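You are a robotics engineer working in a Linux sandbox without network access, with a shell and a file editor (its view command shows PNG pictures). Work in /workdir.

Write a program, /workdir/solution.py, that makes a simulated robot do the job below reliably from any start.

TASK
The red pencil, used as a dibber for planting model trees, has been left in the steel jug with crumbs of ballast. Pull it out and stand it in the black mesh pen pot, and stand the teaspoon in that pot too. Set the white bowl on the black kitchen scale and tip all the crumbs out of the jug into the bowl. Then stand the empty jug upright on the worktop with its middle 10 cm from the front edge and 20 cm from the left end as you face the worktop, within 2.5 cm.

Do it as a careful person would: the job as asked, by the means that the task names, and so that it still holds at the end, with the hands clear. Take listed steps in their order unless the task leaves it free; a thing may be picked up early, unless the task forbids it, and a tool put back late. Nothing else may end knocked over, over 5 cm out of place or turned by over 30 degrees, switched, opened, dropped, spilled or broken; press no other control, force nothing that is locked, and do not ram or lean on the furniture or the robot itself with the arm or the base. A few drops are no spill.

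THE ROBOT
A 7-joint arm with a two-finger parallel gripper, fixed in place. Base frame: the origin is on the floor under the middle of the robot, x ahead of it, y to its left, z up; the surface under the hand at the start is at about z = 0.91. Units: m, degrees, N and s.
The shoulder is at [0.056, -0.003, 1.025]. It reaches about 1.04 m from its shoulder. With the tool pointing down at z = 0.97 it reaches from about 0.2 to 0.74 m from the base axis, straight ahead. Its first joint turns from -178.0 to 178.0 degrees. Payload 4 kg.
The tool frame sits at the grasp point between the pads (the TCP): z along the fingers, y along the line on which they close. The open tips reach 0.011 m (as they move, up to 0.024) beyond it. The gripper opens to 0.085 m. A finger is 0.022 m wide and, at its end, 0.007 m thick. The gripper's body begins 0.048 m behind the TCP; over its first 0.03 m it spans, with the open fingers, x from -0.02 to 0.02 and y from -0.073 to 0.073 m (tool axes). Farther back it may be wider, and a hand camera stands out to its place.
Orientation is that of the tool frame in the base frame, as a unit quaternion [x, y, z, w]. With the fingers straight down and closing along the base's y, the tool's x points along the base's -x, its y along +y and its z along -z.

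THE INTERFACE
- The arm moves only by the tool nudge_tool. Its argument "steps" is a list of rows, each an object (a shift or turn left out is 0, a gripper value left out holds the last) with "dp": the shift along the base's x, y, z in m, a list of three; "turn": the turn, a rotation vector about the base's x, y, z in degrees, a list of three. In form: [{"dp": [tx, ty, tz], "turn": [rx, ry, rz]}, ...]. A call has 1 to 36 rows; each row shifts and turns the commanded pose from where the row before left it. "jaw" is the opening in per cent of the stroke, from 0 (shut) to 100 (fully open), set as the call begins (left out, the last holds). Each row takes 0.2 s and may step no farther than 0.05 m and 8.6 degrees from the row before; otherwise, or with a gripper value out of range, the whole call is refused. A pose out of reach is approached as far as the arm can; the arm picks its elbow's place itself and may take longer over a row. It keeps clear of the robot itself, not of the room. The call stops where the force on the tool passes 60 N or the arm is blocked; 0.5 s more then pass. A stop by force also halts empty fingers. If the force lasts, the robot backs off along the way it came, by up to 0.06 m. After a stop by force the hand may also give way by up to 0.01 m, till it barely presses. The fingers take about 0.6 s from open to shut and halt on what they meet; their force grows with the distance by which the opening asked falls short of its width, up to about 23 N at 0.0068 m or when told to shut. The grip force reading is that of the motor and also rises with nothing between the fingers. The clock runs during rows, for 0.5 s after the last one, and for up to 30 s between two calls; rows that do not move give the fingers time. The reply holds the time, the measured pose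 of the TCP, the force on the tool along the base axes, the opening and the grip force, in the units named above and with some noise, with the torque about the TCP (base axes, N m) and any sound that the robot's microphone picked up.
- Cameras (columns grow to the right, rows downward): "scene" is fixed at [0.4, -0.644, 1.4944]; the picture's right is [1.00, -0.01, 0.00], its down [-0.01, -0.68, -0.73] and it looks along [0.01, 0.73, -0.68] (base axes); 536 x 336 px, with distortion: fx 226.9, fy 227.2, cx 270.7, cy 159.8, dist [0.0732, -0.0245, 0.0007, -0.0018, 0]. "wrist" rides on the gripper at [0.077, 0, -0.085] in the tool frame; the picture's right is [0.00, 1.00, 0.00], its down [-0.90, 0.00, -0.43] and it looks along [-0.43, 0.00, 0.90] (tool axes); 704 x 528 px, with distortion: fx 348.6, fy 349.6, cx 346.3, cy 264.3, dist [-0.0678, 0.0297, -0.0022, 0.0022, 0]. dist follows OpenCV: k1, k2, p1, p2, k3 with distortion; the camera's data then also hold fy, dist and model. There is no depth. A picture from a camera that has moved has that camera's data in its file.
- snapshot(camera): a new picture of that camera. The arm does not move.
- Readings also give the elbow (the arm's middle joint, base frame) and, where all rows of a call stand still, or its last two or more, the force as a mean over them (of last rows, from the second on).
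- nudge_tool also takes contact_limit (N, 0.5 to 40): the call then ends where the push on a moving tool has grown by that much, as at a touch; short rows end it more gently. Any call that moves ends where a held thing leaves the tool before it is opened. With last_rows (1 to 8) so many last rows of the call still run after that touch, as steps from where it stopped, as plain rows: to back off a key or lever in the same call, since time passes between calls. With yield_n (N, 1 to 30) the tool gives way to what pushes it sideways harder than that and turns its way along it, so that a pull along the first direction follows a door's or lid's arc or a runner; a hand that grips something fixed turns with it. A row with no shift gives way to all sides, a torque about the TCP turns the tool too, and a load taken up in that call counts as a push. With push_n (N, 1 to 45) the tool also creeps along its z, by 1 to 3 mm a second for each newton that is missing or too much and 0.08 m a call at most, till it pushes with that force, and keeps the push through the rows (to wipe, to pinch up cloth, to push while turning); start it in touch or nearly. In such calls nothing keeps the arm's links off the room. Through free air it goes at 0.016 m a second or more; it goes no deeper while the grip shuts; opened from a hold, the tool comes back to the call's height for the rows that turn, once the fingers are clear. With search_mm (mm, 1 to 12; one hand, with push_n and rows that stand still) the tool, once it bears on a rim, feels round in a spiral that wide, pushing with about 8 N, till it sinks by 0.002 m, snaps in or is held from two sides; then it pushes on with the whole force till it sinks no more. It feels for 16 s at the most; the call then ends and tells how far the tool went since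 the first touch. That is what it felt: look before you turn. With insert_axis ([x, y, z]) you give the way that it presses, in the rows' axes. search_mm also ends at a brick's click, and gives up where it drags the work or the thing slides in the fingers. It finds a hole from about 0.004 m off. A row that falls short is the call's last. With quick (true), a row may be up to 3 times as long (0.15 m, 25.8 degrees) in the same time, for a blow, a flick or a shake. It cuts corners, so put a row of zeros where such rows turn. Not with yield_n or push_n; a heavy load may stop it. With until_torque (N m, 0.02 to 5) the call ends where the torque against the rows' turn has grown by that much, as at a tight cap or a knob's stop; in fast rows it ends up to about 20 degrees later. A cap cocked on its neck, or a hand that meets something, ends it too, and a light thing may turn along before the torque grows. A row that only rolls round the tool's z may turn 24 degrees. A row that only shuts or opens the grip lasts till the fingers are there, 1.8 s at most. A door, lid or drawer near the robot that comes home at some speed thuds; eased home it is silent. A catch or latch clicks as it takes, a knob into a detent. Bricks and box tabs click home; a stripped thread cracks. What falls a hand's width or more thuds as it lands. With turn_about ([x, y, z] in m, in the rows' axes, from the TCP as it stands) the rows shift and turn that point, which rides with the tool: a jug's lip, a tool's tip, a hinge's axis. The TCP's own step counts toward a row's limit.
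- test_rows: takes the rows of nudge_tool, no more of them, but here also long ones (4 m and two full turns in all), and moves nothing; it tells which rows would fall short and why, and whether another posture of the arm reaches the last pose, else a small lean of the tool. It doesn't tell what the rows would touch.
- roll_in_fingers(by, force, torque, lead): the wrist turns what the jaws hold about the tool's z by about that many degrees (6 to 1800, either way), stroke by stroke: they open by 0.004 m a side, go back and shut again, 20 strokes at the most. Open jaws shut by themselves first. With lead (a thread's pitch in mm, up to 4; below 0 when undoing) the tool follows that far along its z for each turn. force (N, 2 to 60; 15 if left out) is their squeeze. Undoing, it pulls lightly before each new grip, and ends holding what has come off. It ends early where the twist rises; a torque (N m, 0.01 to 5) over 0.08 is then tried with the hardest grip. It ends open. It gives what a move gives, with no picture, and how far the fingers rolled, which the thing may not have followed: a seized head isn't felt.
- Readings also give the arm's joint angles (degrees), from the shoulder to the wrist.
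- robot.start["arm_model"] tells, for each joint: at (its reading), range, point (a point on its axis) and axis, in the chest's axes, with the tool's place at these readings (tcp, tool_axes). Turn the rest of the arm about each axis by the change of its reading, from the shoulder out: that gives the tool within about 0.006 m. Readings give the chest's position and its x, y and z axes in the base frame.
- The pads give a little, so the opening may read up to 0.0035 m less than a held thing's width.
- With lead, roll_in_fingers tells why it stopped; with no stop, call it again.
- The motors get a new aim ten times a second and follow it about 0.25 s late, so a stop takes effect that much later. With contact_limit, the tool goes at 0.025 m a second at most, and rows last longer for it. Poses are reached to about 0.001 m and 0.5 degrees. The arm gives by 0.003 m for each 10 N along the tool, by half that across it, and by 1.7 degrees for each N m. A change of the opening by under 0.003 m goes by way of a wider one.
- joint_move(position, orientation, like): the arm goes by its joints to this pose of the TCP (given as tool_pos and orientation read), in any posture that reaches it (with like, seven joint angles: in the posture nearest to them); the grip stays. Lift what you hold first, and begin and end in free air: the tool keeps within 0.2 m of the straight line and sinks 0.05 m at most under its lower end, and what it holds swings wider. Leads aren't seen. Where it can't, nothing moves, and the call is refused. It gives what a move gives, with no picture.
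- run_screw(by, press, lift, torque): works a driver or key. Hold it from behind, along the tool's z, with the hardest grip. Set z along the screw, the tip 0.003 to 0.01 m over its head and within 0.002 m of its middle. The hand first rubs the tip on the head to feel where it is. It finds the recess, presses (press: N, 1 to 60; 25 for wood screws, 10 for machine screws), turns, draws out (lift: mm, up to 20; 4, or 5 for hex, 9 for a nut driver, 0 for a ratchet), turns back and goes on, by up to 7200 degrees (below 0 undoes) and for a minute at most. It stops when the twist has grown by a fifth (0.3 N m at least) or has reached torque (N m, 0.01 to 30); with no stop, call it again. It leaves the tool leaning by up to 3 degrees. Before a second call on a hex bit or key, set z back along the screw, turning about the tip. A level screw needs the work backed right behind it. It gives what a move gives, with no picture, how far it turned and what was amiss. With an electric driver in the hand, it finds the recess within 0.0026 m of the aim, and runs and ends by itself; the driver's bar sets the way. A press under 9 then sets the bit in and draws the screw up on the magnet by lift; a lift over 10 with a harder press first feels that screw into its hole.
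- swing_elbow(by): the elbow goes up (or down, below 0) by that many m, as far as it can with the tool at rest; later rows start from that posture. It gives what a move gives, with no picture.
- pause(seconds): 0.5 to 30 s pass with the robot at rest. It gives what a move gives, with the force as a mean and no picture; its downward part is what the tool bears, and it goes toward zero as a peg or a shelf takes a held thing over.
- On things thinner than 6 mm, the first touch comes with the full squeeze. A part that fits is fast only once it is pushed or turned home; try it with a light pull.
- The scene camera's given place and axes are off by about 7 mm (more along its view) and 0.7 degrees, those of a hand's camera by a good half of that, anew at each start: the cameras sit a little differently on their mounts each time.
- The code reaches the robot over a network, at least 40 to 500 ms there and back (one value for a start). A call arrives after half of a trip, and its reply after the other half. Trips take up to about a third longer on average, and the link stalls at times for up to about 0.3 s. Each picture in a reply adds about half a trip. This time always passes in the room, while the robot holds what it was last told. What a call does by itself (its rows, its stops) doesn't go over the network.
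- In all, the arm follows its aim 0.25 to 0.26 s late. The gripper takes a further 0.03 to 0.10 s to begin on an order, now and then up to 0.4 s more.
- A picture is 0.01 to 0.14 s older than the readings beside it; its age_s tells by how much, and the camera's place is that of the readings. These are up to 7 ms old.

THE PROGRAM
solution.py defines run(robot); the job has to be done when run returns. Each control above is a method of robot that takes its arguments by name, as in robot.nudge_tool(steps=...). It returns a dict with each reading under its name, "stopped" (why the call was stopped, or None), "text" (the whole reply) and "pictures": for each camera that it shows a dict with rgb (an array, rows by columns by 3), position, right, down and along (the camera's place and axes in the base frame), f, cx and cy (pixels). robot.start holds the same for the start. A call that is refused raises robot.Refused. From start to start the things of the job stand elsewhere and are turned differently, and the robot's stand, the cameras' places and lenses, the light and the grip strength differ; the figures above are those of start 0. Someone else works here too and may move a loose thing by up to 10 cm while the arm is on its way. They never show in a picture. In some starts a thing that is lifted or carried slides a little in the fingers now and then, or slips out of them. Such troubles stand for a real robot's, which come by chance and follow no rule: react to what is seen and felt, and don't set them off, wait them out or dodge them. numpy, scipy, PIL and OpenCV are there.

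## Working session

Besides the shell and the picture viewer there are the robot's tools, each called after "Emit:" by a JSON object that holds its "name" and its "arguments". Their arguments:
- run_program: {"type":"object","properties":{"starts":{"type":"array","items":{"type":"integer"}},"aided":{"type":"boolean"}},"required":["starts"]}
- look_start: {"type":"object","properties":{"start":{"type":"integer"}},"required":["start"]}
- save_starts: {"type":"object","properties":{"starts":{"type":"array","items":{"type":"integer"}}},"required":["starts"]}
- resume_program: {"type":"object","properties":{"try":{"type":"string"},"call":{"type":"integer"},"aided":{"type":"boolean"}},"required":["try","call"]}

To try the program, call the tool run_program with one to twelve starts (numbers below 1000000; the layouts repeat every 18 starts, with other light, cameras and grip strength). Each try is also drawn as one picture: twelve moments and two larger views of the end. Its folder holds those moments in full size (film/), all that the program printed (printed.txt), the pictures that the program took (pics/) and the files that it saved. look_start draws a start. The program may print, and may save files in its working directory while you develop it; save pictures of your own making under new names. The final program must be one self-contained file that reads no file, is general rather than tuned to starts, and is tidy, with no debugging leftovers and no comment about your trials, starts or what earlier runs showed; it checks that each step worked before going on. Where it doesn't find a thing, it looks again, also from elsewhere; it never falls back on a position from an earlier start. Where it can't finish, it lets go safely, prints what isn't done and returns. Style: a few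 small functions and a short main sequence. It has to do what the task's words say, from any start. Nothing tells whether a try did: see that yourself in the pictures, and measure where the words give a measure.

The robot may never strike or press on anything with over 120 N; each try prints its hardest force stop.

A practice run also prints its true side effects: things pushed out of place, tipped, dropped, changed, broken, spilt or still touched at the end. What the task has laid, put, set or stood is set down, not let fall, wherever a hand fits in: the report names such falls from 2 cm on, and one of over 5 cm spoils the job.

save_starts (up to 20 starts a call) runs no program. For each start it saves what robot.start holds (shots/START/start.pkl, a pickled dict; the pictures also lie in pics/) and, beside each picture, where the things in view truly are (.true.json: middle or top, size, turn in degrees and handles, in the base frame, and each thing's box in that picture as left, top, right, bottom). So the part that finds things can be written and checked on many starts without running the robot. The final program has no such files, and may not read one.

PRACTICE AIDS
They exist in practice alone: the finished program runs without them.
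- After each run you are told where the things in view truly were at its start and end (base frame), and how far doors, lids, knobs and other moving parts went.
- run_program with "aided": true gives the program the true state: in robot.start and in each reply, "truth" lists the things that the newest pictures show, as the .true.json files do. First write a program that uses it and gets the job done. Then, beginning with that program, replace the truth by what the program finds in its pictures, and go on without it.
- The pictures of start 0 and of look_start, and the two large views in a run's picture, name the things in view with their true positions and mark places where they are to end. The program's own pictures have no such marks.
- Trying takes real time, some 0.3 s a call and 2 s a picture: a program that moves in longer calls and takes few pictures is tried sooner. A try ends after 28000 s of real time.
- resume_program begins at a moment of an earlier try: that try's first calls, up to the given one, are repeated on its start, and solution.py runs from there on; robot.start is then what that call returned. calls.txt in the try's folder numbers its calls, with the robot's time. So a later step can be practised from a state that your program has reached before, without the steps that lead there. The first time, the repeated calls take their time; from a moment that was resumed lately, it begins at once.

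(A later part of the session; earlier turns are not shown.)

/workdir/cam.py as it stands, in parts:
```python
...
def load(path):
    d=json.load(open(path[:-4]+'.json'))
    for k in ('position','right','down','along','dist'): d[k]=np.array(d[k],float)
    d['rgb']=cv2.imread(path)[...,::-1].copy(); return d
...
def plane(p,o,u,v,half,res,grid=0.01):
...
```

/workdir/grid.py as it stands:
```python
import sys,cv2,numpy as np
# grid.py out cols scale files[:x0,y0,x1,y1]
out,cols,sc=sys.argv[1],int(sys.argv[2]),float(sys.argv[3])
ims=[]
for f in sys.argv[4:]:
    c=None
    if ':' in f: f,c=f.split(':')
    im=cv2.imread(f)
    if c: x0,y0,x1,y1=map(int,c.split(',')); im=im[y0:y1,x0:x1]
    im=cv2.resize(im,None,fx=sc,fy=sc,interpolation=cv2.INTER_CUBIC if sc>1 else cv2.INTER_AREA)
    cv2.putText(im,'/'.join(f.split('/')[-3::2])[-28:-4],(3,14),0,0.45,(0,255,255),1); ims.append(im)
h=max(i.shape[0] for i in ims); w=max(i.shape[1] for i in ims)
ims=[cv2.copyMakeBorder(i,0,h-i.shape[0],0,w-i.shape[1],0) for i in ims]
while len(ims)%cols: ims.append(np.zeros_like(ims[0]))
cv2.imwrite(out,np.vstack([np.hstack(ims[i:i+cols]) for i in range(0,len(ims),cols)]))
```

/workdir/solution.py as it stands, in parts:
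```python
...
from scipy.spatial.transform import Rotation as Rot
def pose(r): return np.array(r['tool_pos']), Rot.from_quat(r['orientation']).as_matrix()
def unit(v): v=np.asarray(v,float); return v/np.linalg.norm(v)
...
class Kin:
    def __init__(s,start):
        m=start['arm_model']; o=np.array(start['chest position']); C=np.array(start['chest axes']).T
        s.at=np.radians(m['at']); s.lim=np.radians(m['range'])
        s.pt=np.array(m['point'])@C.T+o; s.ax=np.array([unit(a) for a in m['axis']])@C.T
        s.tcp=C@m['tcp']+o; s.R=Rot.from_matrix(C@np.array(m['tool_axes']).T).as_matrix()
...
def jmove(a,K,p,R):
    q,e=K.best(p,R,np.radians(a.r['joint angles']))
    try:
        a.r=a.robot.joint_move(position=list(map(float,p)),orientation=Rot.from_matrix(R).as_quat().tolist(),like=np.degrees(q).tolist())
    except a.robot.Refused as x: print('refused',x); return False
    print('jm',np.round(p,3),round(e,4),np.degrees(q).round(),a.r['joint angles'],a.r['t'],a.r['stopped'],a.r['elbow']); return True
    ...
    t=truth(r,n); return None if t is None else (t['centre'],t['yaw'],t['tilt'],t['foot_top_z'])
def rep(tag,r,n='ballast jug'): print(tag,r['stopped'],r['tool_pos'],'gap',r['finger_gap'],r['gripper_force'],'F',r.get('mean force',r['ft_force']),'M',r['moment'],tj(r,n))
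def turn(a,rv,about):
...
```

```bash
mkdir -p /workdir/src; cd /workdir; cat > src/m0.py <<'E'
import itertools
import time
import cv2
import numpy as np
from scipy.spatial.transform import Rotation as Rot

UP = np.array([0.0, 0.0, 1.0])
TOP = 0.91

def unit(v):
    return np.asarray(v, float) / np.linalg.norm(v, axis=-1, keepdims=True)

def heading(degrees):
    return np.array([np.cos(np.radians(degrees)), np.sin(np.radians(degrees)), 0.0])

def bearing(v):
    return np.degrees(np.arctan2(v[1], v[0]))

def slant(toward, tilt):
    """The direction that leans from straight down toward a heading."""
    return heading(toward) * np.sin(np.radians(tilt)) - UP * np.cos(np.radians(tilt))

def frame(origin, z, y):
    pose = np.eye(4)
    z = unit(z)
    x = unit(np.cross(y, z))
    pose[:3] = np.column_stack([x, np.cross(z, x), z, origin])
    return pose

def shifted(pose, by):
    pose = pose.copy()
    pose[..., :3, 3] += by
    return pose

def turned(pose, axis, degrees, about):
    move = np.eye(4)
    move[:3, :3] = Rot.from_rotvec(unit(axis) * degrees, degrees=True).as_matrix()
    move[:3, 3] = about - move[:3, :3] @ about
    return move @ pose

def carried(pose, points):
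    """Points of a pose's frame in the base frame."""
    return np.asarray(points) @ np.swapaxes(pose[..., :3, :3], -1, -2) + pose[..., None, :3, 3]

def through(keys, step=0.03, angle=7.0):
    """Poses in small steps along straight lines through the key poses."""
    path = [keys[0]]
    for a, b in zip(keys, keys[1:]):
        shift = b[:3, 3] - a[:3, 3]
        turn = Rot.from_matrix(b[:3, :3] @ a[:3, :3].T).as_rotvec(degrees=True)
        count = int(max(np.linalg.norm(shift) / step, np.linalg.norm(turn) / angle)) + 1
        parts = np.arange(1, count + 1)[:, None] / count
        poses = shifted(np.tile(a, (count, 1, 1)), parts * shift)
        poses[:, :3, :3] = Rot.from_rotvec(parts * turn, degrees=True).as_matrix() @ a[:3, :3]
        path.extend(poses)
    return np.array(path)

def hand_balls(gap):
    """Balls (x, y, z, radius) in the tool frame that cover the hand behind its pads."""
    side = [(0, gap / 2 + 0.004, -0.008, 0.012), (0, gap / 2 + 0.012, -0.034, 0.020),
            (0, gap / 3 + 0.028, -0.055, 0.019), (0, gap / 8 + 0.045, -0.080, 0.020),
            (0.063, 0.024, -0.167, 0.027)]
    middle = [(0, 0, -0.078, 0.028), (0.089, 0, -0.108, 0.025), (0.058, 0, -0.125, 0.015)]
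    body = [(0, 0, z, 0.043) for z in np.arange(-0.135, -0.32, -0.035)]
    return np.vstack([side, np.multiply(side, [1, -1, 1, 1]), middle, body])

class Room:
    def __init__(self):
        self.front = 0.34
        self.posts = {}

    def clearance(self, centres, radii, ignore=()):
        x, z = centres[..., 0] - self.front, centres[..., 2]
        def corner(a, b):
            return np.hypot(np.maximum(a, 0), np.maximum(b, 0)) + np.minimum(np.maximum(a, b), 0)
        gaps = [corner(-x, z - TOP), 0.59 - x, corner(0.25 - x, TOP + 0.50 - z)]
        for name, posts in self.posts.items():
            if name not in ignore:
                gaps += [corner(np.hypot(centres[..., 0] - px, centres[..., 1] - py) - r, z - top) for px, py, r, top in posts]
        return (np.min(gaps, 0) - radii).min(-1)

class Arm:
    def __init__(self, robot, room):
        self.robot, self.room, self.reading = robot, room, robot.start
        model = robot.start['arm_model']
        points = np.array(model['point'] + [model['tcp']])
        self.shoulder = np.array(robot.start['chest position']) + [*points[0, :2], points[1, 2]]
        self.bones = np.linalg.norm(np.diff(points[1::2], axis=0), axis=1)
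        self.limits = np.array(model['range'])

    @property
    def pose(self):
        axes = Rot.from_quat(self.reading['orientation']).as_matrix()
        return frame(self.reading['tool_pos'], axes[:, 2], axes[:, 1])

    @property
    def joints(self):
        return np.array(self.reading['joint angles'])

    def forward(self, joints):
        upper = Rot.from_euler('ZYZ', joints[:, :3] * [1, 1, -1], degrees=True)
        fore = upper * Rot.from_euler('Y', joints[:, 3:4], degrees=True)
        tool = fore * Rot.from_euler('ZYZ', joints[:, 4:] * [-1, 1, -1] + [0, 0, 180], degrees=True)
        elbows = self.shoulder + self.bones[0] * upper.apply(UP)
        poses = np.tile(np.eye(4), (len(joints), 1, 1))
        poses[:, :3, :3] = tool.as_matrix()
        poses[:, :3, 3] = elbows + self.bones[1] * fore.apply(UP) + self.bones[2] * tool.apply(UP)
        return elbows, poses

    def inverse(self, path):
        """The two elbow-up joint paths (wrist bent either way) for a tool path."""
        a, b, c = self.bones
        reach = path[:, :3, 3] - c * path[:, :3, 2] - self.shoulder
        d = np.linalg.norm(reach, axis=1)
        bend = np.arccos(np.clip((d * d - a * a - b * b) / (2 * a * b), -1, 1))
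        lean = np.arccos(reach[:, 2] / d) - np.arctan2(b * np.sin(bend), a + b * np.cos(bend))
        swing = np.arctan2(reach[:, 1], reach[:, 0])
        fore = Rot.from_euler('ZY', np.column_stack([swing, lean + bend]))
        wrist = np.unwrap((fore.inv() * Rot.from_matrix(path[:, :3, :3])).as_euler('ZYZ'), axis=0)
        joints = np.degrees(np.column_stack([swing, lean, 0 * lean, bend, -wrist[:, 0], wrist[:, 1], np.pi - wrist[:, 2]]))
        both = np.array([joints, joints * [1, 1, 1, 1, 1, -1, 1] + [0, 0, 0, 0, 180, 0, 180]])
        return both - 360 * np.round(both.mean(1, keepdims=True) / 360)

    def clearance(self, joints, balls, ignore=()):
        elbows, poses = self.forward(joints)
        wrists = poses[:, :3, 3] - self.bones[2] * poses[:, :3, 2]
        forearm = elbows[:, None] + np.linspace(0, 1, 6)[:, None] * (wrists - elbows)[:, None]
        centres = np.concatenate([carried(poses, balls[:, :3]), forearm], 1)
        return self.room.clearance(centres, np.r_[balls[:, 3], [0.055] * 6], ignore)

    def rate(self, path, balls, ignore=()):
        best = (np.inf, None)
        for joints in self.inverse(path):
            spare = np.minimum(joints - self.limits[:, 0] - [0, 0, 0, 12, 0, 0, 0], self.limits[:, 1] - joints).min()
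            if spare < 3: continue
            gap = self.clearance(joints, balls, ignore).min()
            cost = 3 / spare + 0.01 / max(gap, 1e-4) + np.abs(np.diff(joints, axis=0)).max(initial=0) / 40 + np.abs(joints[0] - self.joints).max() / 400
            if cost < best[0]: best = cost, joints[0], gap, spare
        return best

    def travel(self, pose, posture, balls):
        """A joint move that keeps clear of everything, by way of one other posture if need be."""
        start = self.joints
        rng = np.random.default_rng(0)
        middle = (start + posture) / 2
        vias = [middle] + list(np.clip(middle + rng.normal(size=(250, 7)) * [10, 20, 0, 20, 30, 35, 30] + [0, -12, 0, 0, 0, 0, 0], *(self.limits.T * 0.95)))
        def cost(via):
            joints = np.vstack([np.linspace(start, via, 16), np.linspace(via, posture, 16)])
            gaps = self.clearance(joints, balls)
            wanted = np.minimum(0.06, np.minimum(gaps[0] + np.arange(32) * 0.004, gaps[-1] + np.arange(32)[::-1] * 0.004))
            return 200 * np.max(wanted - gaps) + (np.abs(via - start).max() + np.abs(via - posture).max() + 0.3 * np.abs(via - middle).max()) / 200
        via = min(vias, key=cost)
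        print('travel', round(cost(via), 2), start.round(), via.round(), posture.round())
        stops = [q for a, b in ((start, via), (via, posture)) for q in np.linspace(a, b, int(np.abs(b - a).max() / 70) + 2)[1:]]
        poses = list(self.forward(np.array(stops))[1][:-1]) + [pose]
        for q, p in zip(stops, poses):
            t = time.time()
            self.reading = self.robot.joint_move(position=p[:3, 3].tolist(), orientation=Rot.from_matrix(p[:3, :3]).as_quat().tolist(), like=q.tolist())
            print('   jm', self.reading['t'], self.joints, self.reading['stopped'], round(time.time() - t, 1))

    def follow(self, *keys, step=0.03, angle=7.0, **options):
        path = through([self.pose, *keys], step, angle)
        turns = Rot.from_matrix(path[1:, :3, :3] @ np.swapaxes(path[:-1, :3, :3], 1, 2)).as_rotvec(degrees=True)
        rows = [{'dp': shift.tolist(), 'turn': turn.tolist()} for shift, turn in zip(np.diff(path[:, :3, 3], axis=0), turns)]
        for first in range(0, len(rows), 36):
            self.reading = self.robot.nudge_tool(steps=rows[first:first + 36], **options)
            if self.reading['stopped']:
                print('STOP', self.reading['stopped']); return False
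        if 'out of reach' in self.reading['text']: print(self.reading['text'])
        return True

    def jaw(self, gap):
        self.reading = self.robot.nudge_tool(steps=[{}] * 4, jaw=min(100, gap / 0.085 * 100))
        return self.reading['finger_gap']
E
cat > src/ex0.py <<'E'
def truth(r,n):
    for t in r['truth']:
        if t['name']==n: return t
def rep(tag,r,n='ballast jug'):
    t=truth(r,n); t=None if t is None else (t['centre'],t['yaw'],t['tilt'],t['foot_top_z'])
    print(tag,r['t'],r['stopped'],r['tool_pos'],'gap',r['finger_gap'],r['gripper_force'],'F',r.get('mean force',r['ft_force']),'M',r['moment'],t,np.round(r['joint angles']))
def jugpose(r):
    t=truth(r,'ballast jug'); c=np.array(t['centre'])-0.021*heading(t['yaw']); c[2]=TOP
    return frame(c,UP,heading(t['yaw']+90))
def pick_best(arm,opts,balls,ignore=()):
    res=[(arm.rate(through(k),balls,ignore),k) for k in opts]
    (c,*rest),k=min(res,key=lambda x:x[0][0]); print('best',round(c,2),rest); return k,rest[0]
E
cat src/m0.py src/ex0.py > solution.py; cat >> solution.py <<'E'
def tilt_test(arm,axis,about,angles):
    for k in angles:
        arm.follow(turned(arm.pose,axis,k,about),angle=5); rep('tilt%d'%k,arm.reading)
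def run(robot):
    room=Room(); arm=Arm(robot,room); r=robot.start
    room.posts['tins']=[(0.57,0.348,0.037,1.054)]; room.posts['pot']=[(0.371,-0.109,0.04,1.008)]
    J=jugpose(r); c=J[:3,3]; room.posts['jug']=[(c[0],c[1],0.045,1.024)]
    print(arm.pose.round(3), arm.forward(arm.joints[None])[1].round(3))
    # rim pinch
    b=230; n=unit(heading(b)+0.1*UP); dn=unit(0.1*heading(b)-UP)
    G=c+0.039*heading(b)+[0,0,0.112-0.012]
    k,q=pick_best(arm,[[shifted(frame(G,dn,s*n),0.05*UP),frame(G,dn,s*n),turned(frame(G,dn,s*n),UP,-60,c),turned(frame(G,dn,s*n),UP,-125,c)] for s in (1,-1)],hand_balls(0.026),['jug'])
    arm.jaw(0.026); arm.travel(k[0],q,hand_balls(0.026)); rep('pre',robot.pause(seconds=2)); robot.snapshot(camera='wrist')
    arm.follow(k[1],contact_limit=5); rep('down',arm.reading); arm.jaw(0); rep('shut',arm.reading)
    arm.follow(shifted(k[1],0.04*UP),step=0.01); rep('lift',robot.pause(seconds=2)); robot.snapshot(camera='wrist')
    tilt_test(arm,n,G+0.04*UP,(20,20,-40))
    arm.follow(shifted(k[2],0.03*UP),shifted(k[3],0.03*UP)); rep('turned',arm.reading)
    arm.follow(shifted(k[3],-0.01*UP),contact_limit=3); rep('set',arm.reading)
    arm.jaw(0.026); arm.follow(shifted(k[3],0.05*UP)); rep('off',arm.reading)
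    # handle grip
    J=jugpose(arm.reading); c=J[:3,3]; hd=bearing(J[:3,0])
    G=carried(J,[[0.080,0,0.090]])[0]; z=slant(hd+180,55)
    k,q=pick_best(arm,[[shifted(frame(G,z,s*J[:3,1]),-0.06*z),frame(G,z,s*J[:3,1])] for s in (1,-1)],hand_balls(0.04),['jug'])
    arm.jaw(0.04); arm.travel(k[0],q,hand_balls(0.04)); robot.snapshot(camera='wrist')
    arm.follow(k[1],contact_limit=5); rep('down',arm.reading); arm.jaw(0); rep('shut',arm.reading)
    arm.follow(shifted(k[1],0.08*UP),step=0.01); rep('lift',robot.pause(seconds=2)); robot.snapshot(camera='wrist')
    tilt_test(arm,J[:3,1],G+0.08*UP,(-25,-25,50)); tilt_test(arm,J[:3,0],G+0.08*UP,(30,30,-60))
    arm.follow(shifted(k[1],-0.02*UP),contact_limit=3); rep('set',arm.reading)
    arm.jaw(0.04); arm.follow(k[0]); rep('off',arm.reading)
    # neck grip
    J=jugpose(arm.reading); c=J[:3,3]; hd=bearing(J[:3,0])
    G=c+0.102*UP; z=slant(hd+180,50)
    k,q=pick_best(arm,[[shifted(frame(G,z,s*J[:3,1]),0.06*UP),frame(G,z,s*J[:3,1])] for s in (1,-1)],hand_balls(0.085),['jug'])
    arm.jaw(0.085); arm.travel(k[0],q,hand_balls(0.085)); robot.snapshot(camera='wrist')
    arm.follow(k[1],contact_limit=5); rep('down',arm.reading); arm.jaw(0); rep('shut',arm.reading)
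    arm.follow(shifted(k[1],0.08*UP),step=0.01); rep('lift',robot.pause(seconds=2)); robot.snapshot(camera='wrist')
    tilt_test(arm,J[:3,1],G+0.08*UP,(-25,-25,50)); tilt_test(arm,J[:3,0],G+0.08*UP,(30,30,-60))
    arm.follow(shifted(k[1],-0.02*UP),contact_limit=3); rep('set',arm.reading)
    arm.jaw(0.085); arm.follow(k[0]); rep('off',arm.reading)
E
```

```text
(no output)
```

Emit:
{"name": "run_program", "arguments": {"starts": [15], "aided": true}}

```text
start 15: the program crashed; ended at 52 s after 21 calls; force stops 0; side effects: none; picture: runs/006_start15/film.png
truly, at the start (base frame, m): pencil middle [0.617, 0.299, 0.914], turned -131.0 degrees; pen pot middle [0.371, -0.109, 0.959], turned 110.0 degrees; teaspoon middle [0.36, -0.262, 0.917], turned 86.0 degrees; mixing bowl middle [0.531, -0.392, 0.944], turned 83.0 degrees; kitchen scale pan top [0.566, -0.05, 0.928], turned -90.0 degrees; ballast jug middle [0.612, 0.132, 0.968], turned -40.0 degrees; hobby cupboard worktop top [0.638, -0.6, 0.91], turned -90.0 degrees; kitchen scale tare button middle [0.462, -0.105, 0.929], slid to -0.0 (shut 0.0, open 0.002); kitchen scale middle [0.548, -0.05, 0.919], turned -90.0 degrees
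truly, at the end (base frame, m): pencil middle [0.617, 0.299, 0.914], turned -131.0 degrees; pen pot middle [0.371, -0.109, 0.959], turned 110.0 degrees; teaspoon middle [0.36, -0.262, 0.917], turned 86.0 degrees; mixing bowl middle [0.531, -0.392, 0.944], turned 83.0 degrees; kitchen scale pan top [0.566, -0.05, 0.928], turned -90.0 degrees; ballast jug middle [0.574, 0.144, 0.968], turned -162.0 degrees; small enamel tin middle [0.57, 0.348, 1.018], turned -180.0 degrees; small enamel tin middle [0.57, 0.348, 0.946], turned -180.0 degrees; kitchen scale middle [0.548, -0.05, 0.919], turned -90.0 degrees; top left hobby cupboard drawer middle [0.575, 0.171, 0.778], slid to 0.0 (shut 0.0, open 0.475); kitchen scale tare button middle [0.462, -0.105, 0.929], slid to -0.0 (shut 0.0, open 0.002); lid middle [0.818, -0.15, 0.969], turned -90.0 degrees; spares box middle [0.818, -0.15, 0.94], turned -90.0 degrees; second left hobby cupboard drawer middle [0.575, 0.171, 0.634], slid to 0.0 (shut 0.0, open 0.475)
truly, parts that move: kitchen scale tare button slides from 0 (shut) to 2 (open) mm: -0 at the start, -0 to -0 on the way, -0 at the end; top left hobby cupboard drawer slides from 0 (shut) to 475 (open) mm: 0 at the start, 0 to 0 on the way, 0 at the end; second left hobby cupboard drawer slides from 0 (shut) to 475 (open) mm: 0 at the start, 0 to 0 on the way, 0 at the end
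M [0.01, 0.02, -0.01] ([0.612, 0.132, 0.968], -40.0, 0, [0.91, 1.026]) [ 14.  35.  -2.  65.   4.  85. 125.]
shut 28.9 None [0.5712, 0.1156, 1.0111] gap 0.0066 36.3 F [0.45, 0.57, 1.68] M [0.31, -0.27, 0.01] ([0.61, 0.13, 0.969], -40.0, 1, [0.91, 1.027]) [ 13.  34.  -2.  66.   4.  84. 125.]
lift 33.2 None [0.5701, 0.1153, 1.048] gap 0.006 36.3 F [0.06, 0.09, -2.79] M [-0.07, 0.07, -0.01] ([0.608, 0.129, 1.004], -40.0, 3, [0.943, 1.065]) [ 14.  34.  -2.  59.   4.  92. 125.]
tilt20 35.4 None [0.5707, 0.1145, 1.0487] gap 0.006 36.5 F [0.1, 1.2, -1.9] M [0.01, 0.08, -0.03] ([0.618, 0.12, 1.014], -38.0, 20, [0.933, 1.095]) [ 25.  26.   2.  75.  20.  76. 112.]
tilt20 37.2 None [0.5712, 0.1141, 1.0487] gap 0.006 35.7 F [-0.3, 0.2, -3.2] M [0.03, 0.16, 0.03] ([0.627, 0.115, 1.027], -35.0, 40, [0.935, 1.12]) [39. 24.  6. 90. 41. 66. 91.]
tilt-40 39.9 None [0.5711, 0.115, 1.0481] gap 0.006 35.8 F [0.0, 0.4, -3.9] M [-0.11, 0.05, 0.0] ([0.609, 0.128, 1.004], -40.0, 3, [0.943, 1.065]) [ 14.  34.  -2.  58.   5.  92. 124.]
turned 44.7 None [0.5855, 0.1839, 1.0408] gap 0.006 36.0 F [0.0, 0.3, -3.2] M [0.08, 0.06, 0.01] ([0.575, 0.145, 0.995], -163.0, 3, [0.934, 1.056]) [ 28.  36.  24.  60. -19.  88.   8.]
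STOP stopped in row 2: the force on the tool changed by as much as was asked; the commanded pose now lies on the row's line, as far along as the tool got
set 46.9 stopped in row 2: the force on the tool changed by as much as was asked; the commanded pose now lies on the row's line, as far along as the tool got [0.5855, 0.1826, 1.0156] gap 0.006 35.9 F [0.3, 0.0, -1.7] M [-0.05, 0.02, -0.01] ([0.574, 0.143, 0.97], -163.0, 3, [0.909, 1.031]) [ 28.  36.  23.  64. -19.  84.   9.]
off 49.9 None [0.5857, 0.1824, 1.0602] gap 0.026 0.0 F [-0.3, -0.2, -0.6] M [-0.01, -0.01, -0.01] ([0.574, 0.144, 0.968], -162.0, 0, [0.91, 1.026]) [ 27.  36.  23.  56. -19.  92.   7.]
best inf [None]
Traceback (most recent call last):
  File "solution.py", line 210, in run
    arm.jaw(0.04); arm.travel(k[0],q,hand_balls(0.04)); robot.snapshot(camera='wrist')
                   ~~~~~~~~~~^^^^^^^^^^^^^^^^^^^^^^^^^
  File "solution.py", line 145, in travel
    middle = (start + posture) / 2
              ~~~~~~^~~~~~~~~
TypeError: unsupported operand type(s) for +: 'float' and 'NoneType'
```

```bash
cd /workdir; D=$(ls -d runs/*|tail -1); head -48 $D/printed.txt | cut -c1-250
```

```text
[[-1.     0.     0.     0.362]
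 [ 0.     1.     0.    -0.101]
 [ 0.     0.    -1.     1.229]
 [ 0.     0.     0.     1.   ]] [[[-1.000e+00 -1.000e-03 -0.000e+00  3.560e-01]
  [-1.000e-03  1.000e+00  1.000e-03 -1.010e-01]
  [ 0.000e+00  1.000e-03 -1.000e+00  1.229e+00]
  [ 0.000e+00  0.000e+00  0.000e+00  1.000e+00]]]
best 101.01 [array([ 14.70300076,  33.80868745,   0.        ,  57.38729556,
         3.30206342,  93.46422522, 125.36242869]), np.float64(-0.012964283643412351), np.float64(23.53577478449955)]
travel 1.46 [   9.    2.   30.   71.   -1.  107. -160.] [-12.  24.  15.  86.  11. 111. -33.] [ 15.  34.   0.  57.   3.  93. 125.]
   jm 6.1 [ -1.2  12.2  22.7  79.5   5.2 109.  -96.5] None 1.7
   jm 10.3 [-12.2  23.6  14.9  86.9  11.4 111.1 -33.4] None 1.9
   jm 13.9 [ -4.2  27.1   8.6  76.8   9.  105.6  19.2] None 1.4
   jm 17.5 [ 4.7 30.4  3.2 67.1  6.7 99.4 71.6] None 1.8
   jm 21.1 [ 13.2  33.9  -3.2  57.4   5.2  93.4 124.3] None 1.6
pre 23.9 None [0.5707, 0.1159, 1.0601] gap 0.0261 0.1 F [0.09, 0.01, -0.09] M [0.0, -0.02, 0.0] ([0.612, 0.132, 0.968], -40.0, 0, [0.91, 1.026]) [ 13.  34.  -3.  57.   5.  93. 124.]
down 27.1 None [0.571, 0.1151, 1.0098] gap 0.0261 0.1 F [0.5, 0.0, -0.8] M [0.01, 0.02, -0.01] ([0.612, 0.132, 0.968], -40.0, 0, [0.91, 1.026]) [ 14.  35.  -2.  65.   4.  85. 125.]
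shut 28.9 None [0.5712, 0.1156, 1.0111] gap 0.0066 36.3 F [0.45, 0.57, 1.68] M [0.31, -0.27, 0.01] ([0.61, 0.13, 0.969], -40.0, 1, [0.91, 1.027]) [ 13.  34.  -2.  66.   4.  84. 125.]
lift 33.2 None [0.5701, 0.1153, 1.048] gap 0.006 36.3 F [0.06, 0.09, -2.79] M [-0.07, 0.07, -0.01] ([0.608, 0.129, 1.004], -40.0, 3, [0.943, 1.065]) [ 14.  34.  -2.  59.   4.  92. 125.]
tilt20 35.4 None [0.5707, 0.1145, 1.0487] gap 0.006 36.5 F [0.1, 1.2, -1.9] M [0.01, 0.08, -0.03] ([0.618, 0.12, 1.014], -38.0, 20, [0.933, 1.095]) [ 25.  26.   2.  75.  20.  76. 112.]
tilt20 37.2 None [0.5712, 0.1141, 1.0487] gap 0.006 35.7 F [-0.3, 0.2, -3.2] M [0.03, 0.16, 0.03] ([0.627, 0.115, 1.027], -35.0, 40, [0.935, 1.12]) [39. 24.  6. 90. 41. 66. 91.]
tilt-40 39.9 None [0.5711, 0.115, 1.0481] gap 0.006 35.8 F [0.0, 0.4, -3.9] M [-0.11, 0.05, 0.0] ([0.609, 0.128, 1.004], -40.0, 3, [0.943, 1.065]) [ 14.  34.  -2.  58.   5.  92. 124.]
turned 44.7 None [0.5855, 0.1839, 1.0408] gap 0.006 36.0 F [0.0, 0.3, -3.2] M [0.08, 0.06, 0.01] ([0.575, 0.145, 0.995], -163.0, 3, [0.934, 1.056]) [ 28.  36.  24.  60. -19.  88.   8.]
STOP stopped in row 2: the force on the tool changed by as much as was asked; the commanded pose now lies on the row's line, as far along as the tool got
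set 46.9 stopped in row 2: the force on the tool changed by as much as was asked; the commanded pose now lies on the row's line, as far along as the tool got [0.5855, 0.1826, 1.0156] gap 0.006 35.9 F [0.3, 0.0, -1.7] M [-0.05, 0.02, -0.01] ([0.574, 0
off 49.9 None [0.5857, 0.1824, 1.0602] gap 0.026 0.0 F [-0.3, -0.2, -0.6] M [-0.01, -0.01, -0.01] ([0.574, 0.144, 0.968], -162.0, 0, [0.91, 1.026]) [ 27.  36.  23.  56. -19.  92.   7.]
best inf [None]
Traceback (most recent call last):
  File "solution.py", line 210, in run
    arm.jaw(0.04); arm.travel(k[0],q,hand_balls(0.04)); robot.snapshot(camera='wrist')
                   ~~~~~~~~~~^^^^^^^^^^^^^^^^^^^^^^^^^
  File "solution.py", line 145, in travel
    middle = (start + posture) / 2
              ~~~~~~^~~~~~~~~
TypeError: unsupported operand type(s) for +: 'float' and 'NoneType'
```

```bash
cd /workdir; cat > t1.py <<'E'
from cam import *
P='runs/004_start4/pics/%03d_wrist.png'
def hd(b): return np.array([np.cos(np.radians(b)),np.sin(np.radians(b)),0])
B=np.array([0.681,-0.213,0.944]); p=load(P%31); d=B-p['position']; b=np.degrees(np.arctan2(d[1],d[0]))
print(d)
S=np.array([0.437,-0.441,0.917])
ims=[plane(p,B,hd(b-90),[0,0,-1],0.09,0.0004),plane(load(P%26),S,hd(137),hd(47),0.09,0.0004),plane(load(P%28),S,hd(137),[0,0,-1],0.09,0.0004)]
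print(load(P%28)['position']-S)
q=load('shots/9/pics/000_wrist.png')
ims+=[plane(q,[0.66,-0.52,z],hd(-90),hd(180),0.135,0.0006) for z in (0.91,1.0)]
q=load('shots/9/pics/000_scene.png')
ims+=[plane(load('runs/003_start4/pics/007_wrist.png'),[0.598,0,0.928],hd(-90),hd(180),0.135,0.0006)]
cv2.imwrite('/tmp/g.png',np.vstack([np.hstack([i[:450,:450] for i in ims[:3]]),np.hstack([i[:450,:450] for i in ims[3:]])]))
E
python3 t1.py
```

```text
[ 0.1869 -0.0672 -0.1494]
[0.136  0.1458 0.1389]
```

View /tmp/g.png

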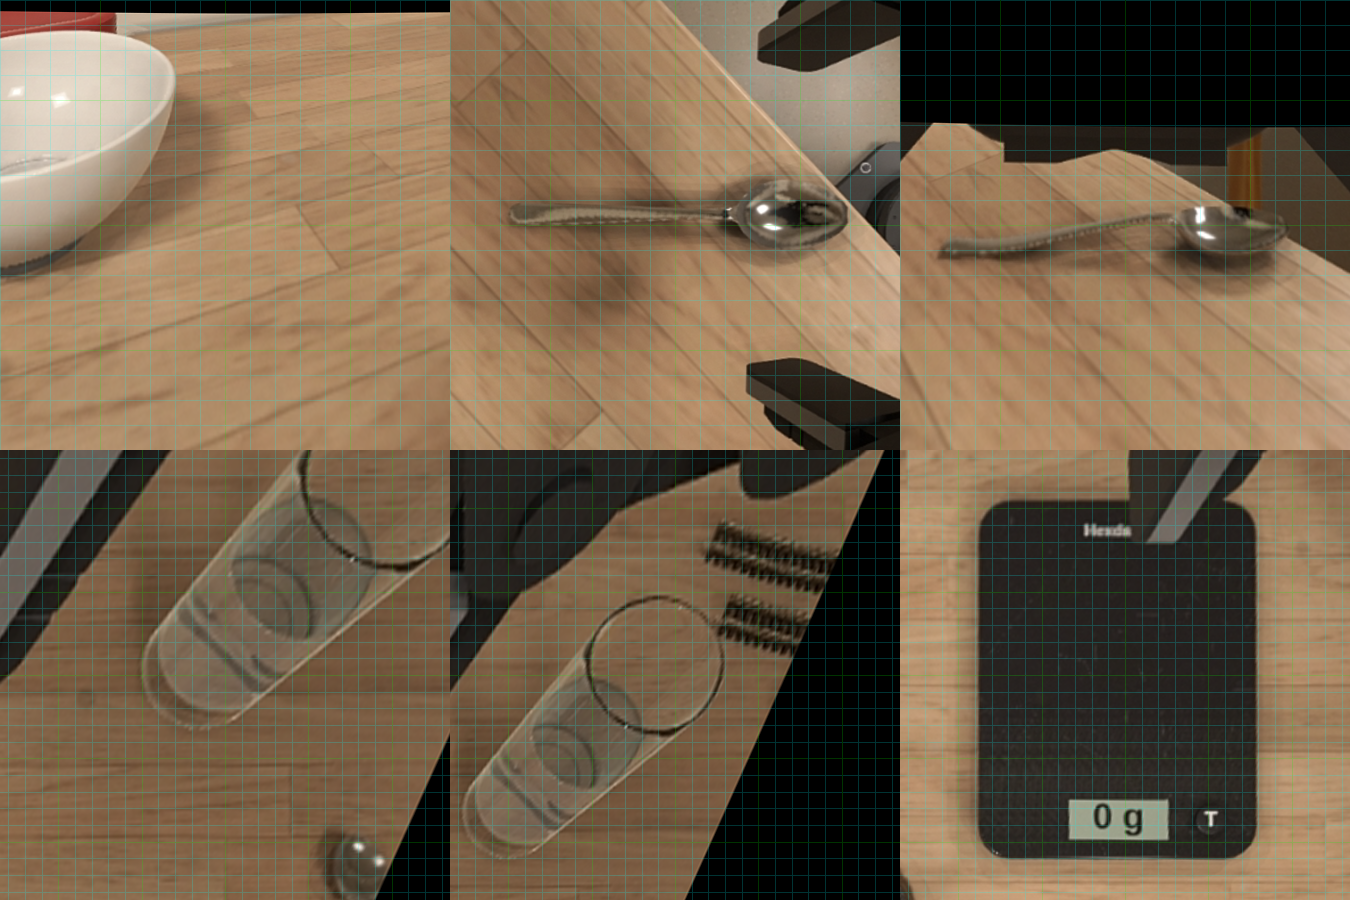

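```bash
cd /workdir; python3 - <<'E'
s=open('src/m0.py').read()
a=s.index('    def inverse'); b=s.index('    def clearance(self, joints')
s=s[:a]+'''    def inverse(self, path, swivel):
        """The two joint paths (wrist bent either way) for a tool path, with the elbow swivelled from the top."""
        a, b, c = self.bones
        reach = path[:, :3, 3] - c * path[:, :3, 2] - self.shoulder
        span = np.linalg.norm(reach, axis=1)
        bend = np.arccos(np.clip((span ** 2 - a * a - b * b) / (2 * a * b), -1, 1))
        lean = np.arccos(reach[:, 2] / span) - np.arctan2(b * np.sin(bend), a + b * np.cos(bend))
        upper = Rot.from_rotvec(unit(reach) * swivel, degrees=True) * Rot.from_euler('ZY', np.column_stack([np.arctan2(reach[:, 1], reach[:, 0]), lean]))
        wrist = (upper * Rot.from_euler('Y', bend[:, None])).inv() * Rot.from_matrix(path[:, :3, :3])
        joints = np.column_stack([ball_joint(upper, 0), np.degrees(bend), ball_joint(wrist, None)]) * [1, 1, -1, 1, -1, 1, -1] + [0, 0, 0, 0, 0, 0, 180]
        both = np.array([joints, joints * [1, 1, 1, 1, 1, -1, 1] + [0, 0, 0, 0, 180, 0, 180]])
        return both - 360 * np.round(both.mean(1, keepdims=True) / 360)

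'''+s[b:]
s=s.replace('class Room:','''def ball_joint(turns, last):
    """Z-Y-Z angles that change smoothly along a path."""
    angles = turns.as_euler('ZYZ', degrees=True)
    first = np.unwrap(angles[:, 0], period=180)
    if last is not None:
        first -= 180 * np.round(angles[0, 2] / 180)
    flips = np.round((first - angles[:, 0]) / 180)
    return np.column_stack([first, angles[:, 1] * (-1) ** flips, np.unwrap(angles[:, 2] + 180 * flips, period=360)])

class Room:''')
s=s.replace('''        for joints in self.inverse(path):
''','''        for joints in np.concatenate([self.inverse(path, swivel) for swivel in (0, -30, 30)]):
''').replace("+ np.abs(joints[0] - self.joints).max() / 400","+ np.abs(joints[0] - self.joints).max() / 400 + abs(joints[0, 2]) / 300")
s=s.replace("import time\n","import time, warnings\nwarnings.simplefilter('ignore')\n")
open('src/m0.py','w').write(s)
E
cat > src/ex1.py <<'E'
def inv(T): return np.linalg.inv(T)
def jug_balls():
    b=[(0.028*np.cos(a)*k,0.028*np.sin(a)*k,z,0.021) for a in np.radians(np.arange(0,360,45)) for z,k in ((0.02,1),(0.05,0.9),(0.075,0.8),(0.097,0.7))]
    return np.array(b+[(0.075,0,0.07,0.025),(0.06,0,0.05,0.02),(-0.04,0,0.108,0.008)])
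def with_held(gap,grip,balls):
    b=balls.copy(); b[:,:3]=carried(inv(grip),balls[:,:3]); return np.vstack([hand_balls(gap),b])
def pour_poses(B,side,toward,tilts,h0=0.03):
    lip=(0.047 if side==180 else 0.038)*heading(side)+0.113*UP; out=[]
    for t in tilts:
        w=np.radians(max(t-6,1)); h=h0+max(0,min(0.116*np.cos(w),0.06/np.tan(w)))
        L=B-0.015*heading(toward)+h*UP
        T=frame([0,0,0],UP,heading(toward-side+90)); T=shifted(T,L-carried(T,[lip])[0])
        out.append(turned(T,heading(toward+90),t,L))
    return out
def rim_grip(b,beta,s):
    n=unit(heading(b)+0.1*UP); dn=unit(0.1*heading(b)-UP); z=dn*np.cos(np.radians(beta))+heading(b+90)*np.sin(np.radians(beta))
    return frame(0.036*heading(b)+(0.112+0.002)*UP,z,s*n)
def neck_grip(h,beta,s): return frame(0.102*UP,slant(h,beta),s*heading(h+90))
def do_bowl(arm,robot,room):
    r=robot.start; B=np.array(truth(r,'mixing bowl')['centre']); S=np.array(truth(r,'kitchen scale pan')['top'])
    opts=[]
    for b in range(0,360,30):
        for s in (1,-1):
            G=frame(B+0.067*heading(b)+(0.034-0.014)*UP,slant(b+180,22),s*slant(b,68)); H=shifted(G,S-B+0.034*UP)
            opts.append([shifted(G,-0.06*G[:3,2]),G,shifted(G,0.045*UP),shifted(H,0.027*UP),H])
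    k,q=pick_best(arm,opts,hand_balls(0.035))
    arm.jaw(0.035); arm.travel(k[0],q,hand_balls(0.035)); robot.snapshot(camera='wrist'); N='mixing bowl'
    arm.follow(k[1],contact_limit=5); rep('down',arm.reading,N); arm.jaw(0); rep('shut',arm.reading,N)
    arm.follow(k[2],step=0.01); rep('lift',robot.pause(seconds=1),N); robot.snapshot(camera='wrist')
    arm.follow(k[3]); arm.follow(shifted(k[4],-0.01*UP),contact_limit=3); rep('set',arm.reading,N)
    arm.jaw(0.035); arm.follow(shifted(arm.pose,-0.07*arm.pose[:3,2])); rep('off',arm.reading,N)
    arm.follow(shifted(arm.pose,[-0.03,0,0.06]))
    room.posts['bowl']=[(S[0],S[1],0.075,0.996)]
    return S+0.068*UP
E
cat src/m0.py src/ex0.py src/ex1.py > solution.py; cat >> solution.py <<'E'
def run(robot):
    room=Room(); arm=Arm(robot,room); r=robot.start
    room.posts['tins']=[(0.57,0.348,0.037,1.054)]; room.posts['pot']=[(0.371,-0.109,0.04,1.008)]
    J=jugpose(r); c=J[:3,3]; room.posts['jug']=[(c[0],c[1],0.04,1.022)]
    B=do_bowl(arm,robot,room)
    robot.snapshot(camera='scene')
    res=[]; t0=time.time()
    for b in list(range(30,145,15))+list(range(225,335,15)):
      for beta in (-48,48):
        for s in (1,-1):
            g=rim_grip(b,beta,s); G=J@g; pre=[shifted(G,0.05*UP),G,shifted(G,0.11*UP)]
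            if arm.rate(through(pre),hand_balls(0.03),['jug'])[0]>2: continue
            h=b+90*np.sign(beta)
            for side in (h-15,h,h+15):
                if abs((side+180)%360-180)<50: continue
                for toward in range(0,360,30):
                    P=[p@g for p in pour_poses(B,side,toward,range(0,141,20))]
                    x=arm.rate(through([pre[2]]+P,0.05,15),with_held(0.01,g,jug_balls()),['jug'])
                    if x[0]<5: res.append((x,b,beta,s,side,toward,pre,P))
    res.sort(key=lambda x:x[0][0]); print(time.time()-t0,len(res))
    for x in res[:8]: print(np.round([x[0][0],x[0][2],x[0][3]],3),x[1:6])
    x,b,beta,s,side,toward,k,P=res[0]; g=rim_grip(b,beta,s)
    q=arm.rate(through(k+P),hand_balls(0.03),['jug'])[1]
    arm.jaw(0.03); arm.travel(k[0],q,hand_balls(0.03)); robot.snapshot(camera='wrist')
    arm.follow(k[1],contact_limit=5); rep('down',arm.reading); arm.jaw(0); rep('shut',arm.reading)
    arm.follow(k[2],step=0.01); rep('lift',robot.pause(seconds=2)); robot.snapshot(camera='wrist')
    for t in (0,30,60,80,90,100,110,120,130,140):
        arm.follow(pour_poses(B,side,toward,[t])[0]@g,angle=4); rep('pour%d'%t,robot.pause(seconds=2))
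        if t>=90: robot.snapshot(camera='wrist')
    robot.snapshot(camera='scene')
    arm.follow(*P[::-1]); rep('back',robot.pause(seconds=2))
    arm.follow(k[2]); arm.follow(shifted(k[1],0.02*UP)); arm.follow(shifted(k[1],-0.01*UP),contact_limit=3); rep('set',arm.reading)
    arm.jaw(0.03); arm.follow(k[0]); rep('off',arm.reading)
E
```

```text
(no output)
```

Emit:
{"name": "run_program", "arguments": {"starts": [15], "aided": true}}

```text
start 15: the program ran to its end; ended at 115 s after 59 calls; force stops 0; side effects: none; picture: runs/007_start15/film.png
truly, at the start (base frame, m): pencil middle [0.617, 0.299, 0.914], turned -131.0 degrees; pen pot middle [0.371, -0.109, 0.959], turned 110.0 degrees; teaspoon middle [0.36, -0.262, 0.917], turned 86.0 degrees; mixing bowl middle [0.531, -0.392, 0.944], turned 83.0 degrees; kitchen scale pan top [0.566, -0.05, 0.928], turned -90.0 degrees; ballast jug middle [0.612, 0.132, 0.968], turned -40.0 degrees; hobby cupboard worktop top [0.638, -0.6, 0.91], turned -90.0 degrees; kitchen scale tare button middle [0.462, -0.105, 0.929], slid to -0.0 (shut 0.0, open 0.002); kitchen scale middle [0.548, -0.05, 0.919], turned -90.0 degrees
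truly, at the end (base frame, m): pencil middle [0.617, 0.299, 0.914], turned -131.0 degrees; pen pot middle [0.371, -0.109, 0.959], turned 110.0 degrees; teaspoon middle [0.36, -0.262, 0.917], turned 86.0 degrees; mixing bowl middle [0.485, -0.31, 0.944], turned 85.0 degrees; kitchen scale pan top [0.566, -0.05, 0.928], turned -90.0 degrees; ballast jug middle [0.579, 0.13, 0.968], turned -39.0 degrees; small enamel tin middle [0.57, 0.348, 1.018], turned -180.0 degrees; small enamel tin middle [0.57, 0.348, 0.946], turned -180.0 degrees; kitchen scale middle [0.548, -0.05, 0.919], turned -90.0 degrees; top left hobby cupboard drawer middle [0.575, 0.171, 0.778], slid to 0.0 (shut 0.0, open 0.475); lid middle [0.818, -0.15, 0.969], turned -90.0 degrees; spares box middle [0.818, -0.15, 0.94], turned -90.0 degrees; second left hobby cupboard drawer middle [0.575, 0.171, 0.634], slid to 0.0 (shut 0.0, open 0.475)
truly, parts that move: kitchen scale tare button slides from 0 (shut) to 2 (open) mm: -0 at the start, -0 to -0 on the way, -0 at the end; top left hobby cupboard drawer slides from 0 (shut) to 475 (open) mm: 0 at the start, 0 to 0 on the way, 0 at the end; second left hobby cupboard drawer slides from 0 (shut) to 475 (open) mm: 0 at the start, 0 to 0 on the way, 0 at the end
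597, 0.133, 0.968], -39.0, 0, [0.91, 1.026]) [-16.  22.  12.  64. -24.  96. -80.]
pour60 66.0 None [0.5322, -0.0785, 1.0945] gap 0.0001 29.6 F [0.03, -0.08, -0.11] M [0.03, -0.01, 0.01] ([0.597, 0.133, 0.968], -39.0, 0, [0.91, 1.026]) [   8.   16.   14.   80.    8.   75. -100.]
pour80 70.6 None [0.5312, -0.0686, 1.0722] gap 0.0001 29.6 F [-0.11, 0.0, 0.1] M [0.0, -0.03, 0.02] ([0.597, 0.133, 0.968], -39.0, 0, [0.91, 1.026]) [  23.   20.   15.   87.   29.   73. -120.]
pour90 74.8 None [0.5313, -0.0641, 1.0608] gap 0.0001 30.2 F [-0.08, 0.08, 0.05] M [0.02, -0.01, 0.01] ([0.597, 0.133, 0.968], -39.0, 0, [0.91, 1.026]) [  29.   23.   17.   90.   38.   74. -128.]
pour100 79.4 None [0.5316, -0.0586, 1.0545] gap 0.0001 29.7 F [-0.05, -0.12, 0.15] M [-0.01, -0.02, -0.02] ([0.597, 0.133, 0.968], -39.0, 0, [0.91, 1.026]) [  35.   28.   18.   92.   45.   76. -136.]
pour110 83.9 None [0.531, -0.0543, 1.0523] gap 0.0001 29.4 F [0.02, 0.0, 0.02] M [0.0, 0.01, 0.0] ([0.597, 0.133, 0.968], -39.0, 0, [0.91, 1.026]) [  40.   33.   20.   93.   50.   80. -142.]
pour120 88.4 None [0.5315, -0.0506, 1.0501] gap 0.0001 29.6 F [0.07, -0.09, 0.02] M [0.02, -0.03, -0.03] ([0.597, 0.133, 0.968], -39.0, 0, [0.91, 1.026]) [  43.   39.   22.   94.   54.   83. -146.]
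pour130 93.0 None [0.5312, -0.0452, 1.0479] gap 0.0001 29.3 F [0.03, 0.06, 0.17] M [-0.03, 0.01, -0.01] ([0.597, 0.133, 0.968], -39.0, 0, [0.91, 1.026]) [  46.   46.   24.   95.   58.   87. -151.]
pour140 97.5 None [0.5315, -0.0426, 1.0438] gap 0.0001 29.5 F [0.08, 0.23, -0.02] M [0.01, 0.01, 0.03] ([0.597, 0.133, 0.968], -39.0, 0, [0.91, 1.026]) [  47.   53.   26.   95.   60.   89. -154.]
back 106.2 None [0.5305, -0.0945, 1.1418] gap 0.0001 29.6 F [-0.01, -0.02, 0.0] M [-0.04, 0.01, -0.02] ([0.597, 0.133, 0.968], -39.0, 0, [0.91, 1.026]) [-32.  32.  10.  64. -48. 108. -72.]
STOP stopped in row 2: the force on the tool changed by as much as was asked; the commanded pose now lies on the row's line, as far along as the tool got
set 112.2 stopped in row 2: the force on the tool changed by as much as was asked; the commanded pose now lies on the row's line, as far along as the tool got [0.56, 0.1416, 1.0241] gap 0.0001 29.9 F [0.1, 0.8, 0.2] M [-0.02, -0.01, -0.04] ([0.596, 0.133, 0.968], -39.0, 0, [0.91, 1.026]) [ -8.  38.   2.  76. -46.  88. -67.]
off 115.2 None [0.5603, 0.1424, 1.0744] gap 0.0301 0.1 F [0.3, -0.1, -0.2] M [0.02, 0.02, 0.04] ([0.579, 0.13, 0.968], -39.0, 0, [0.91, 1.026]) [ -8.  36.   2.  70. -46.  93. -73.]
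```

```bash
cd /workdir; D=$(ls -d runs/*|tail -1); grep -v '   jm' $D/printed.txt | head -24 | cut -c1-220
```

```text
best 0.77 [array([-44.63475001,  16.79533286,   0.        ,  95.86401234,
        -7.53036506,  46.23718544, -71.16556573]), np.float64(0.03255261767897087), np.float64(34.214210934387424)]
travel -6.96 [   9.    2.   30.   71.   -1.  107. -160.] [ -18.    9.   15.   83.   -4.   77. -115.] [-45.  17.   0.  96.  -8.  46. -71.]
STOP stopped in row 2: the force on the tool changed by as much as was asked; the commanded pose now lies on the row's line, as far along as the tool got
down 11.3 stopped in row 2: the force on the tool changed by as much as was asked; the commanded pose now lies on the row's line, as far along as the tool got [0.4654, -0.355, 0.9877] gap 0.0353 0.1 F [0.3, 0.4, -0.5] M 
shut 13.3 None [0.4657, -0.3538, 0.9877] gap 0.0002 27.1 F [0.18, 0.19, -0.19] M [-0.03, 0.03, 0.03] ([0.485, -0.31, 0.944], 85.0, 0, [0.91, 0.978]) [-42.  20.   3.  97. -10.  41. -70.]
lift 16.5 None [0.4724, -0.3581, 1.0084] gap 0.0002 27.1 F [0.01, -0.12, -0.01] M [-0.02, 0.0, 0.03] ([0.485, -0.31, 0.944], 85.0, 0, [0.91, 0.978]) [-42.  20.   3.  93.  -9.  46. -70.]
set 22.5 None [0.5082, -0.0164, 0.971] gap 0.0002 26.8 F [0.6, 1.1, 0.8] M [0.02, -0.02, 0.0] ([0.485, -0.31, 0.944], 85.0, 0, [0.91, 0.978]) [   7.   12.    0.  112.   21.   40. -142.]
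off 25.9 None [0.4854, -0.0026, 1.0376] gap 0.0348 0.1 F [0.7, -0.1, 0.6] M [-0.03, -0.02, -0.02] ([0.485, -0.31, 0.944], 85.0, 0, [0.91, 0.978]) [   9.    5.   -1.  107.   18.   52. -139.]
2.1471269130706787 6
[ 1.413  0.014 11.452] (225, -48, 1, np.int64(150), 90)
[ 1.849  0.014 11.452] (225, -48, -1, np.int64(150), 90)
[ 2.748  0.015 11.452] (135, -48, -1, np.int64(60), 90)
[ 2.803  0.014 11.198] (225, -48, -1, np.int64(120), 270)
[3.043 0.017 4.407] (30, 48, 1, np.int64(105), 270)
[3.137 0.015 4.407] (45, 48, 1, np.int64(120), 270)
travel 0.62 [   9.   -1.   -2.  102.   16.   62. -136.] [   7.   12.   -1.  111.  -55.  111. -105.] [ -9.  36.   0.  70. -45.  93. -73.]
down 42.8 None [0.56, 0.1427, 1.0233] gap 0.0298 0.2 F [-0.2, -0.4, 0.5] M [-0.03, -0.01, 0.02] ([0.612, 0.132, 0.968], -40.0, 0, [0.91, 1.026]) [ -9.  38.   0.  76. -45.  88. -68.]
shut 44.8 None [0.5603, 0.1424, 1.0249] gap 0.0079 36.5 F [0.26, 0.05, 1.36] M [-0.11, -0.34, -0.04] ([0.61, 0.134, 0.968], -38.0, 1, [0.909, 1.028]) [ -9.  38.   0.  76. -45.  87. -67.]
STOP stopped in row 9: the held thing left the tool; the commanded pose is now the measured one
lift 50.0 None [0.5592, 0.1425, 1.0905] gap 0.0001 29.9 F [0.1, 0.05, -0.04] M [0.07, 0.02, -0.01] ([0.597, 0.133, 0.968], -39.0, 0, [0.91, 1.026]) [ -9.  35.   0.  68. -45.  95. -75.]
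pour0 55.8 None [0.5305, -0.094, 1.1416] gap 0.0001 29.4 F [0.04, -0.05, -0.09] M [-0.01, 0.0, 0.02] ([0.597, 0.133, 0.968], -39.0, 0, [0.91, 1.026]) [-32.  32.   8.  64. -47. 108. -72.]
pour30 60.9 None [0.5324, -0.089, 1.1485] gap 0.0001 29.5 F [0.04, 0.06, 0.03] M [0.02, -0.03, -0.02] ([0.597, 0.133, 0.968], -39.0, 0, [0.91, 1.026]) [-16.  22.  12.  64. -24.  96. -80.]
pour60 66.0 None [0.5322, -0.0785, 1.0945] gap 0.0001 29.6 F [0.03, -0.08, -0.11] M [0.03, -0.01, 0.01] ([0.597, 0.133, 0.968], -39.0, 0, [0.91, 1.026]) [   8.   16.   14.   80.    8.   75. -100.]
```

```bash
cd /workdir; D=runs/007_start15; W=($(ls $D/pics/*wrist.png)); python3 grid.py /tmp/g.png 2 0.7 ${W[1]} ${W[3]} ${W[4]} runs/006_start15/pics/$(ls runs/006_start15/pics | grep wrist.png | tail -1)
```

```text
(no output)
```

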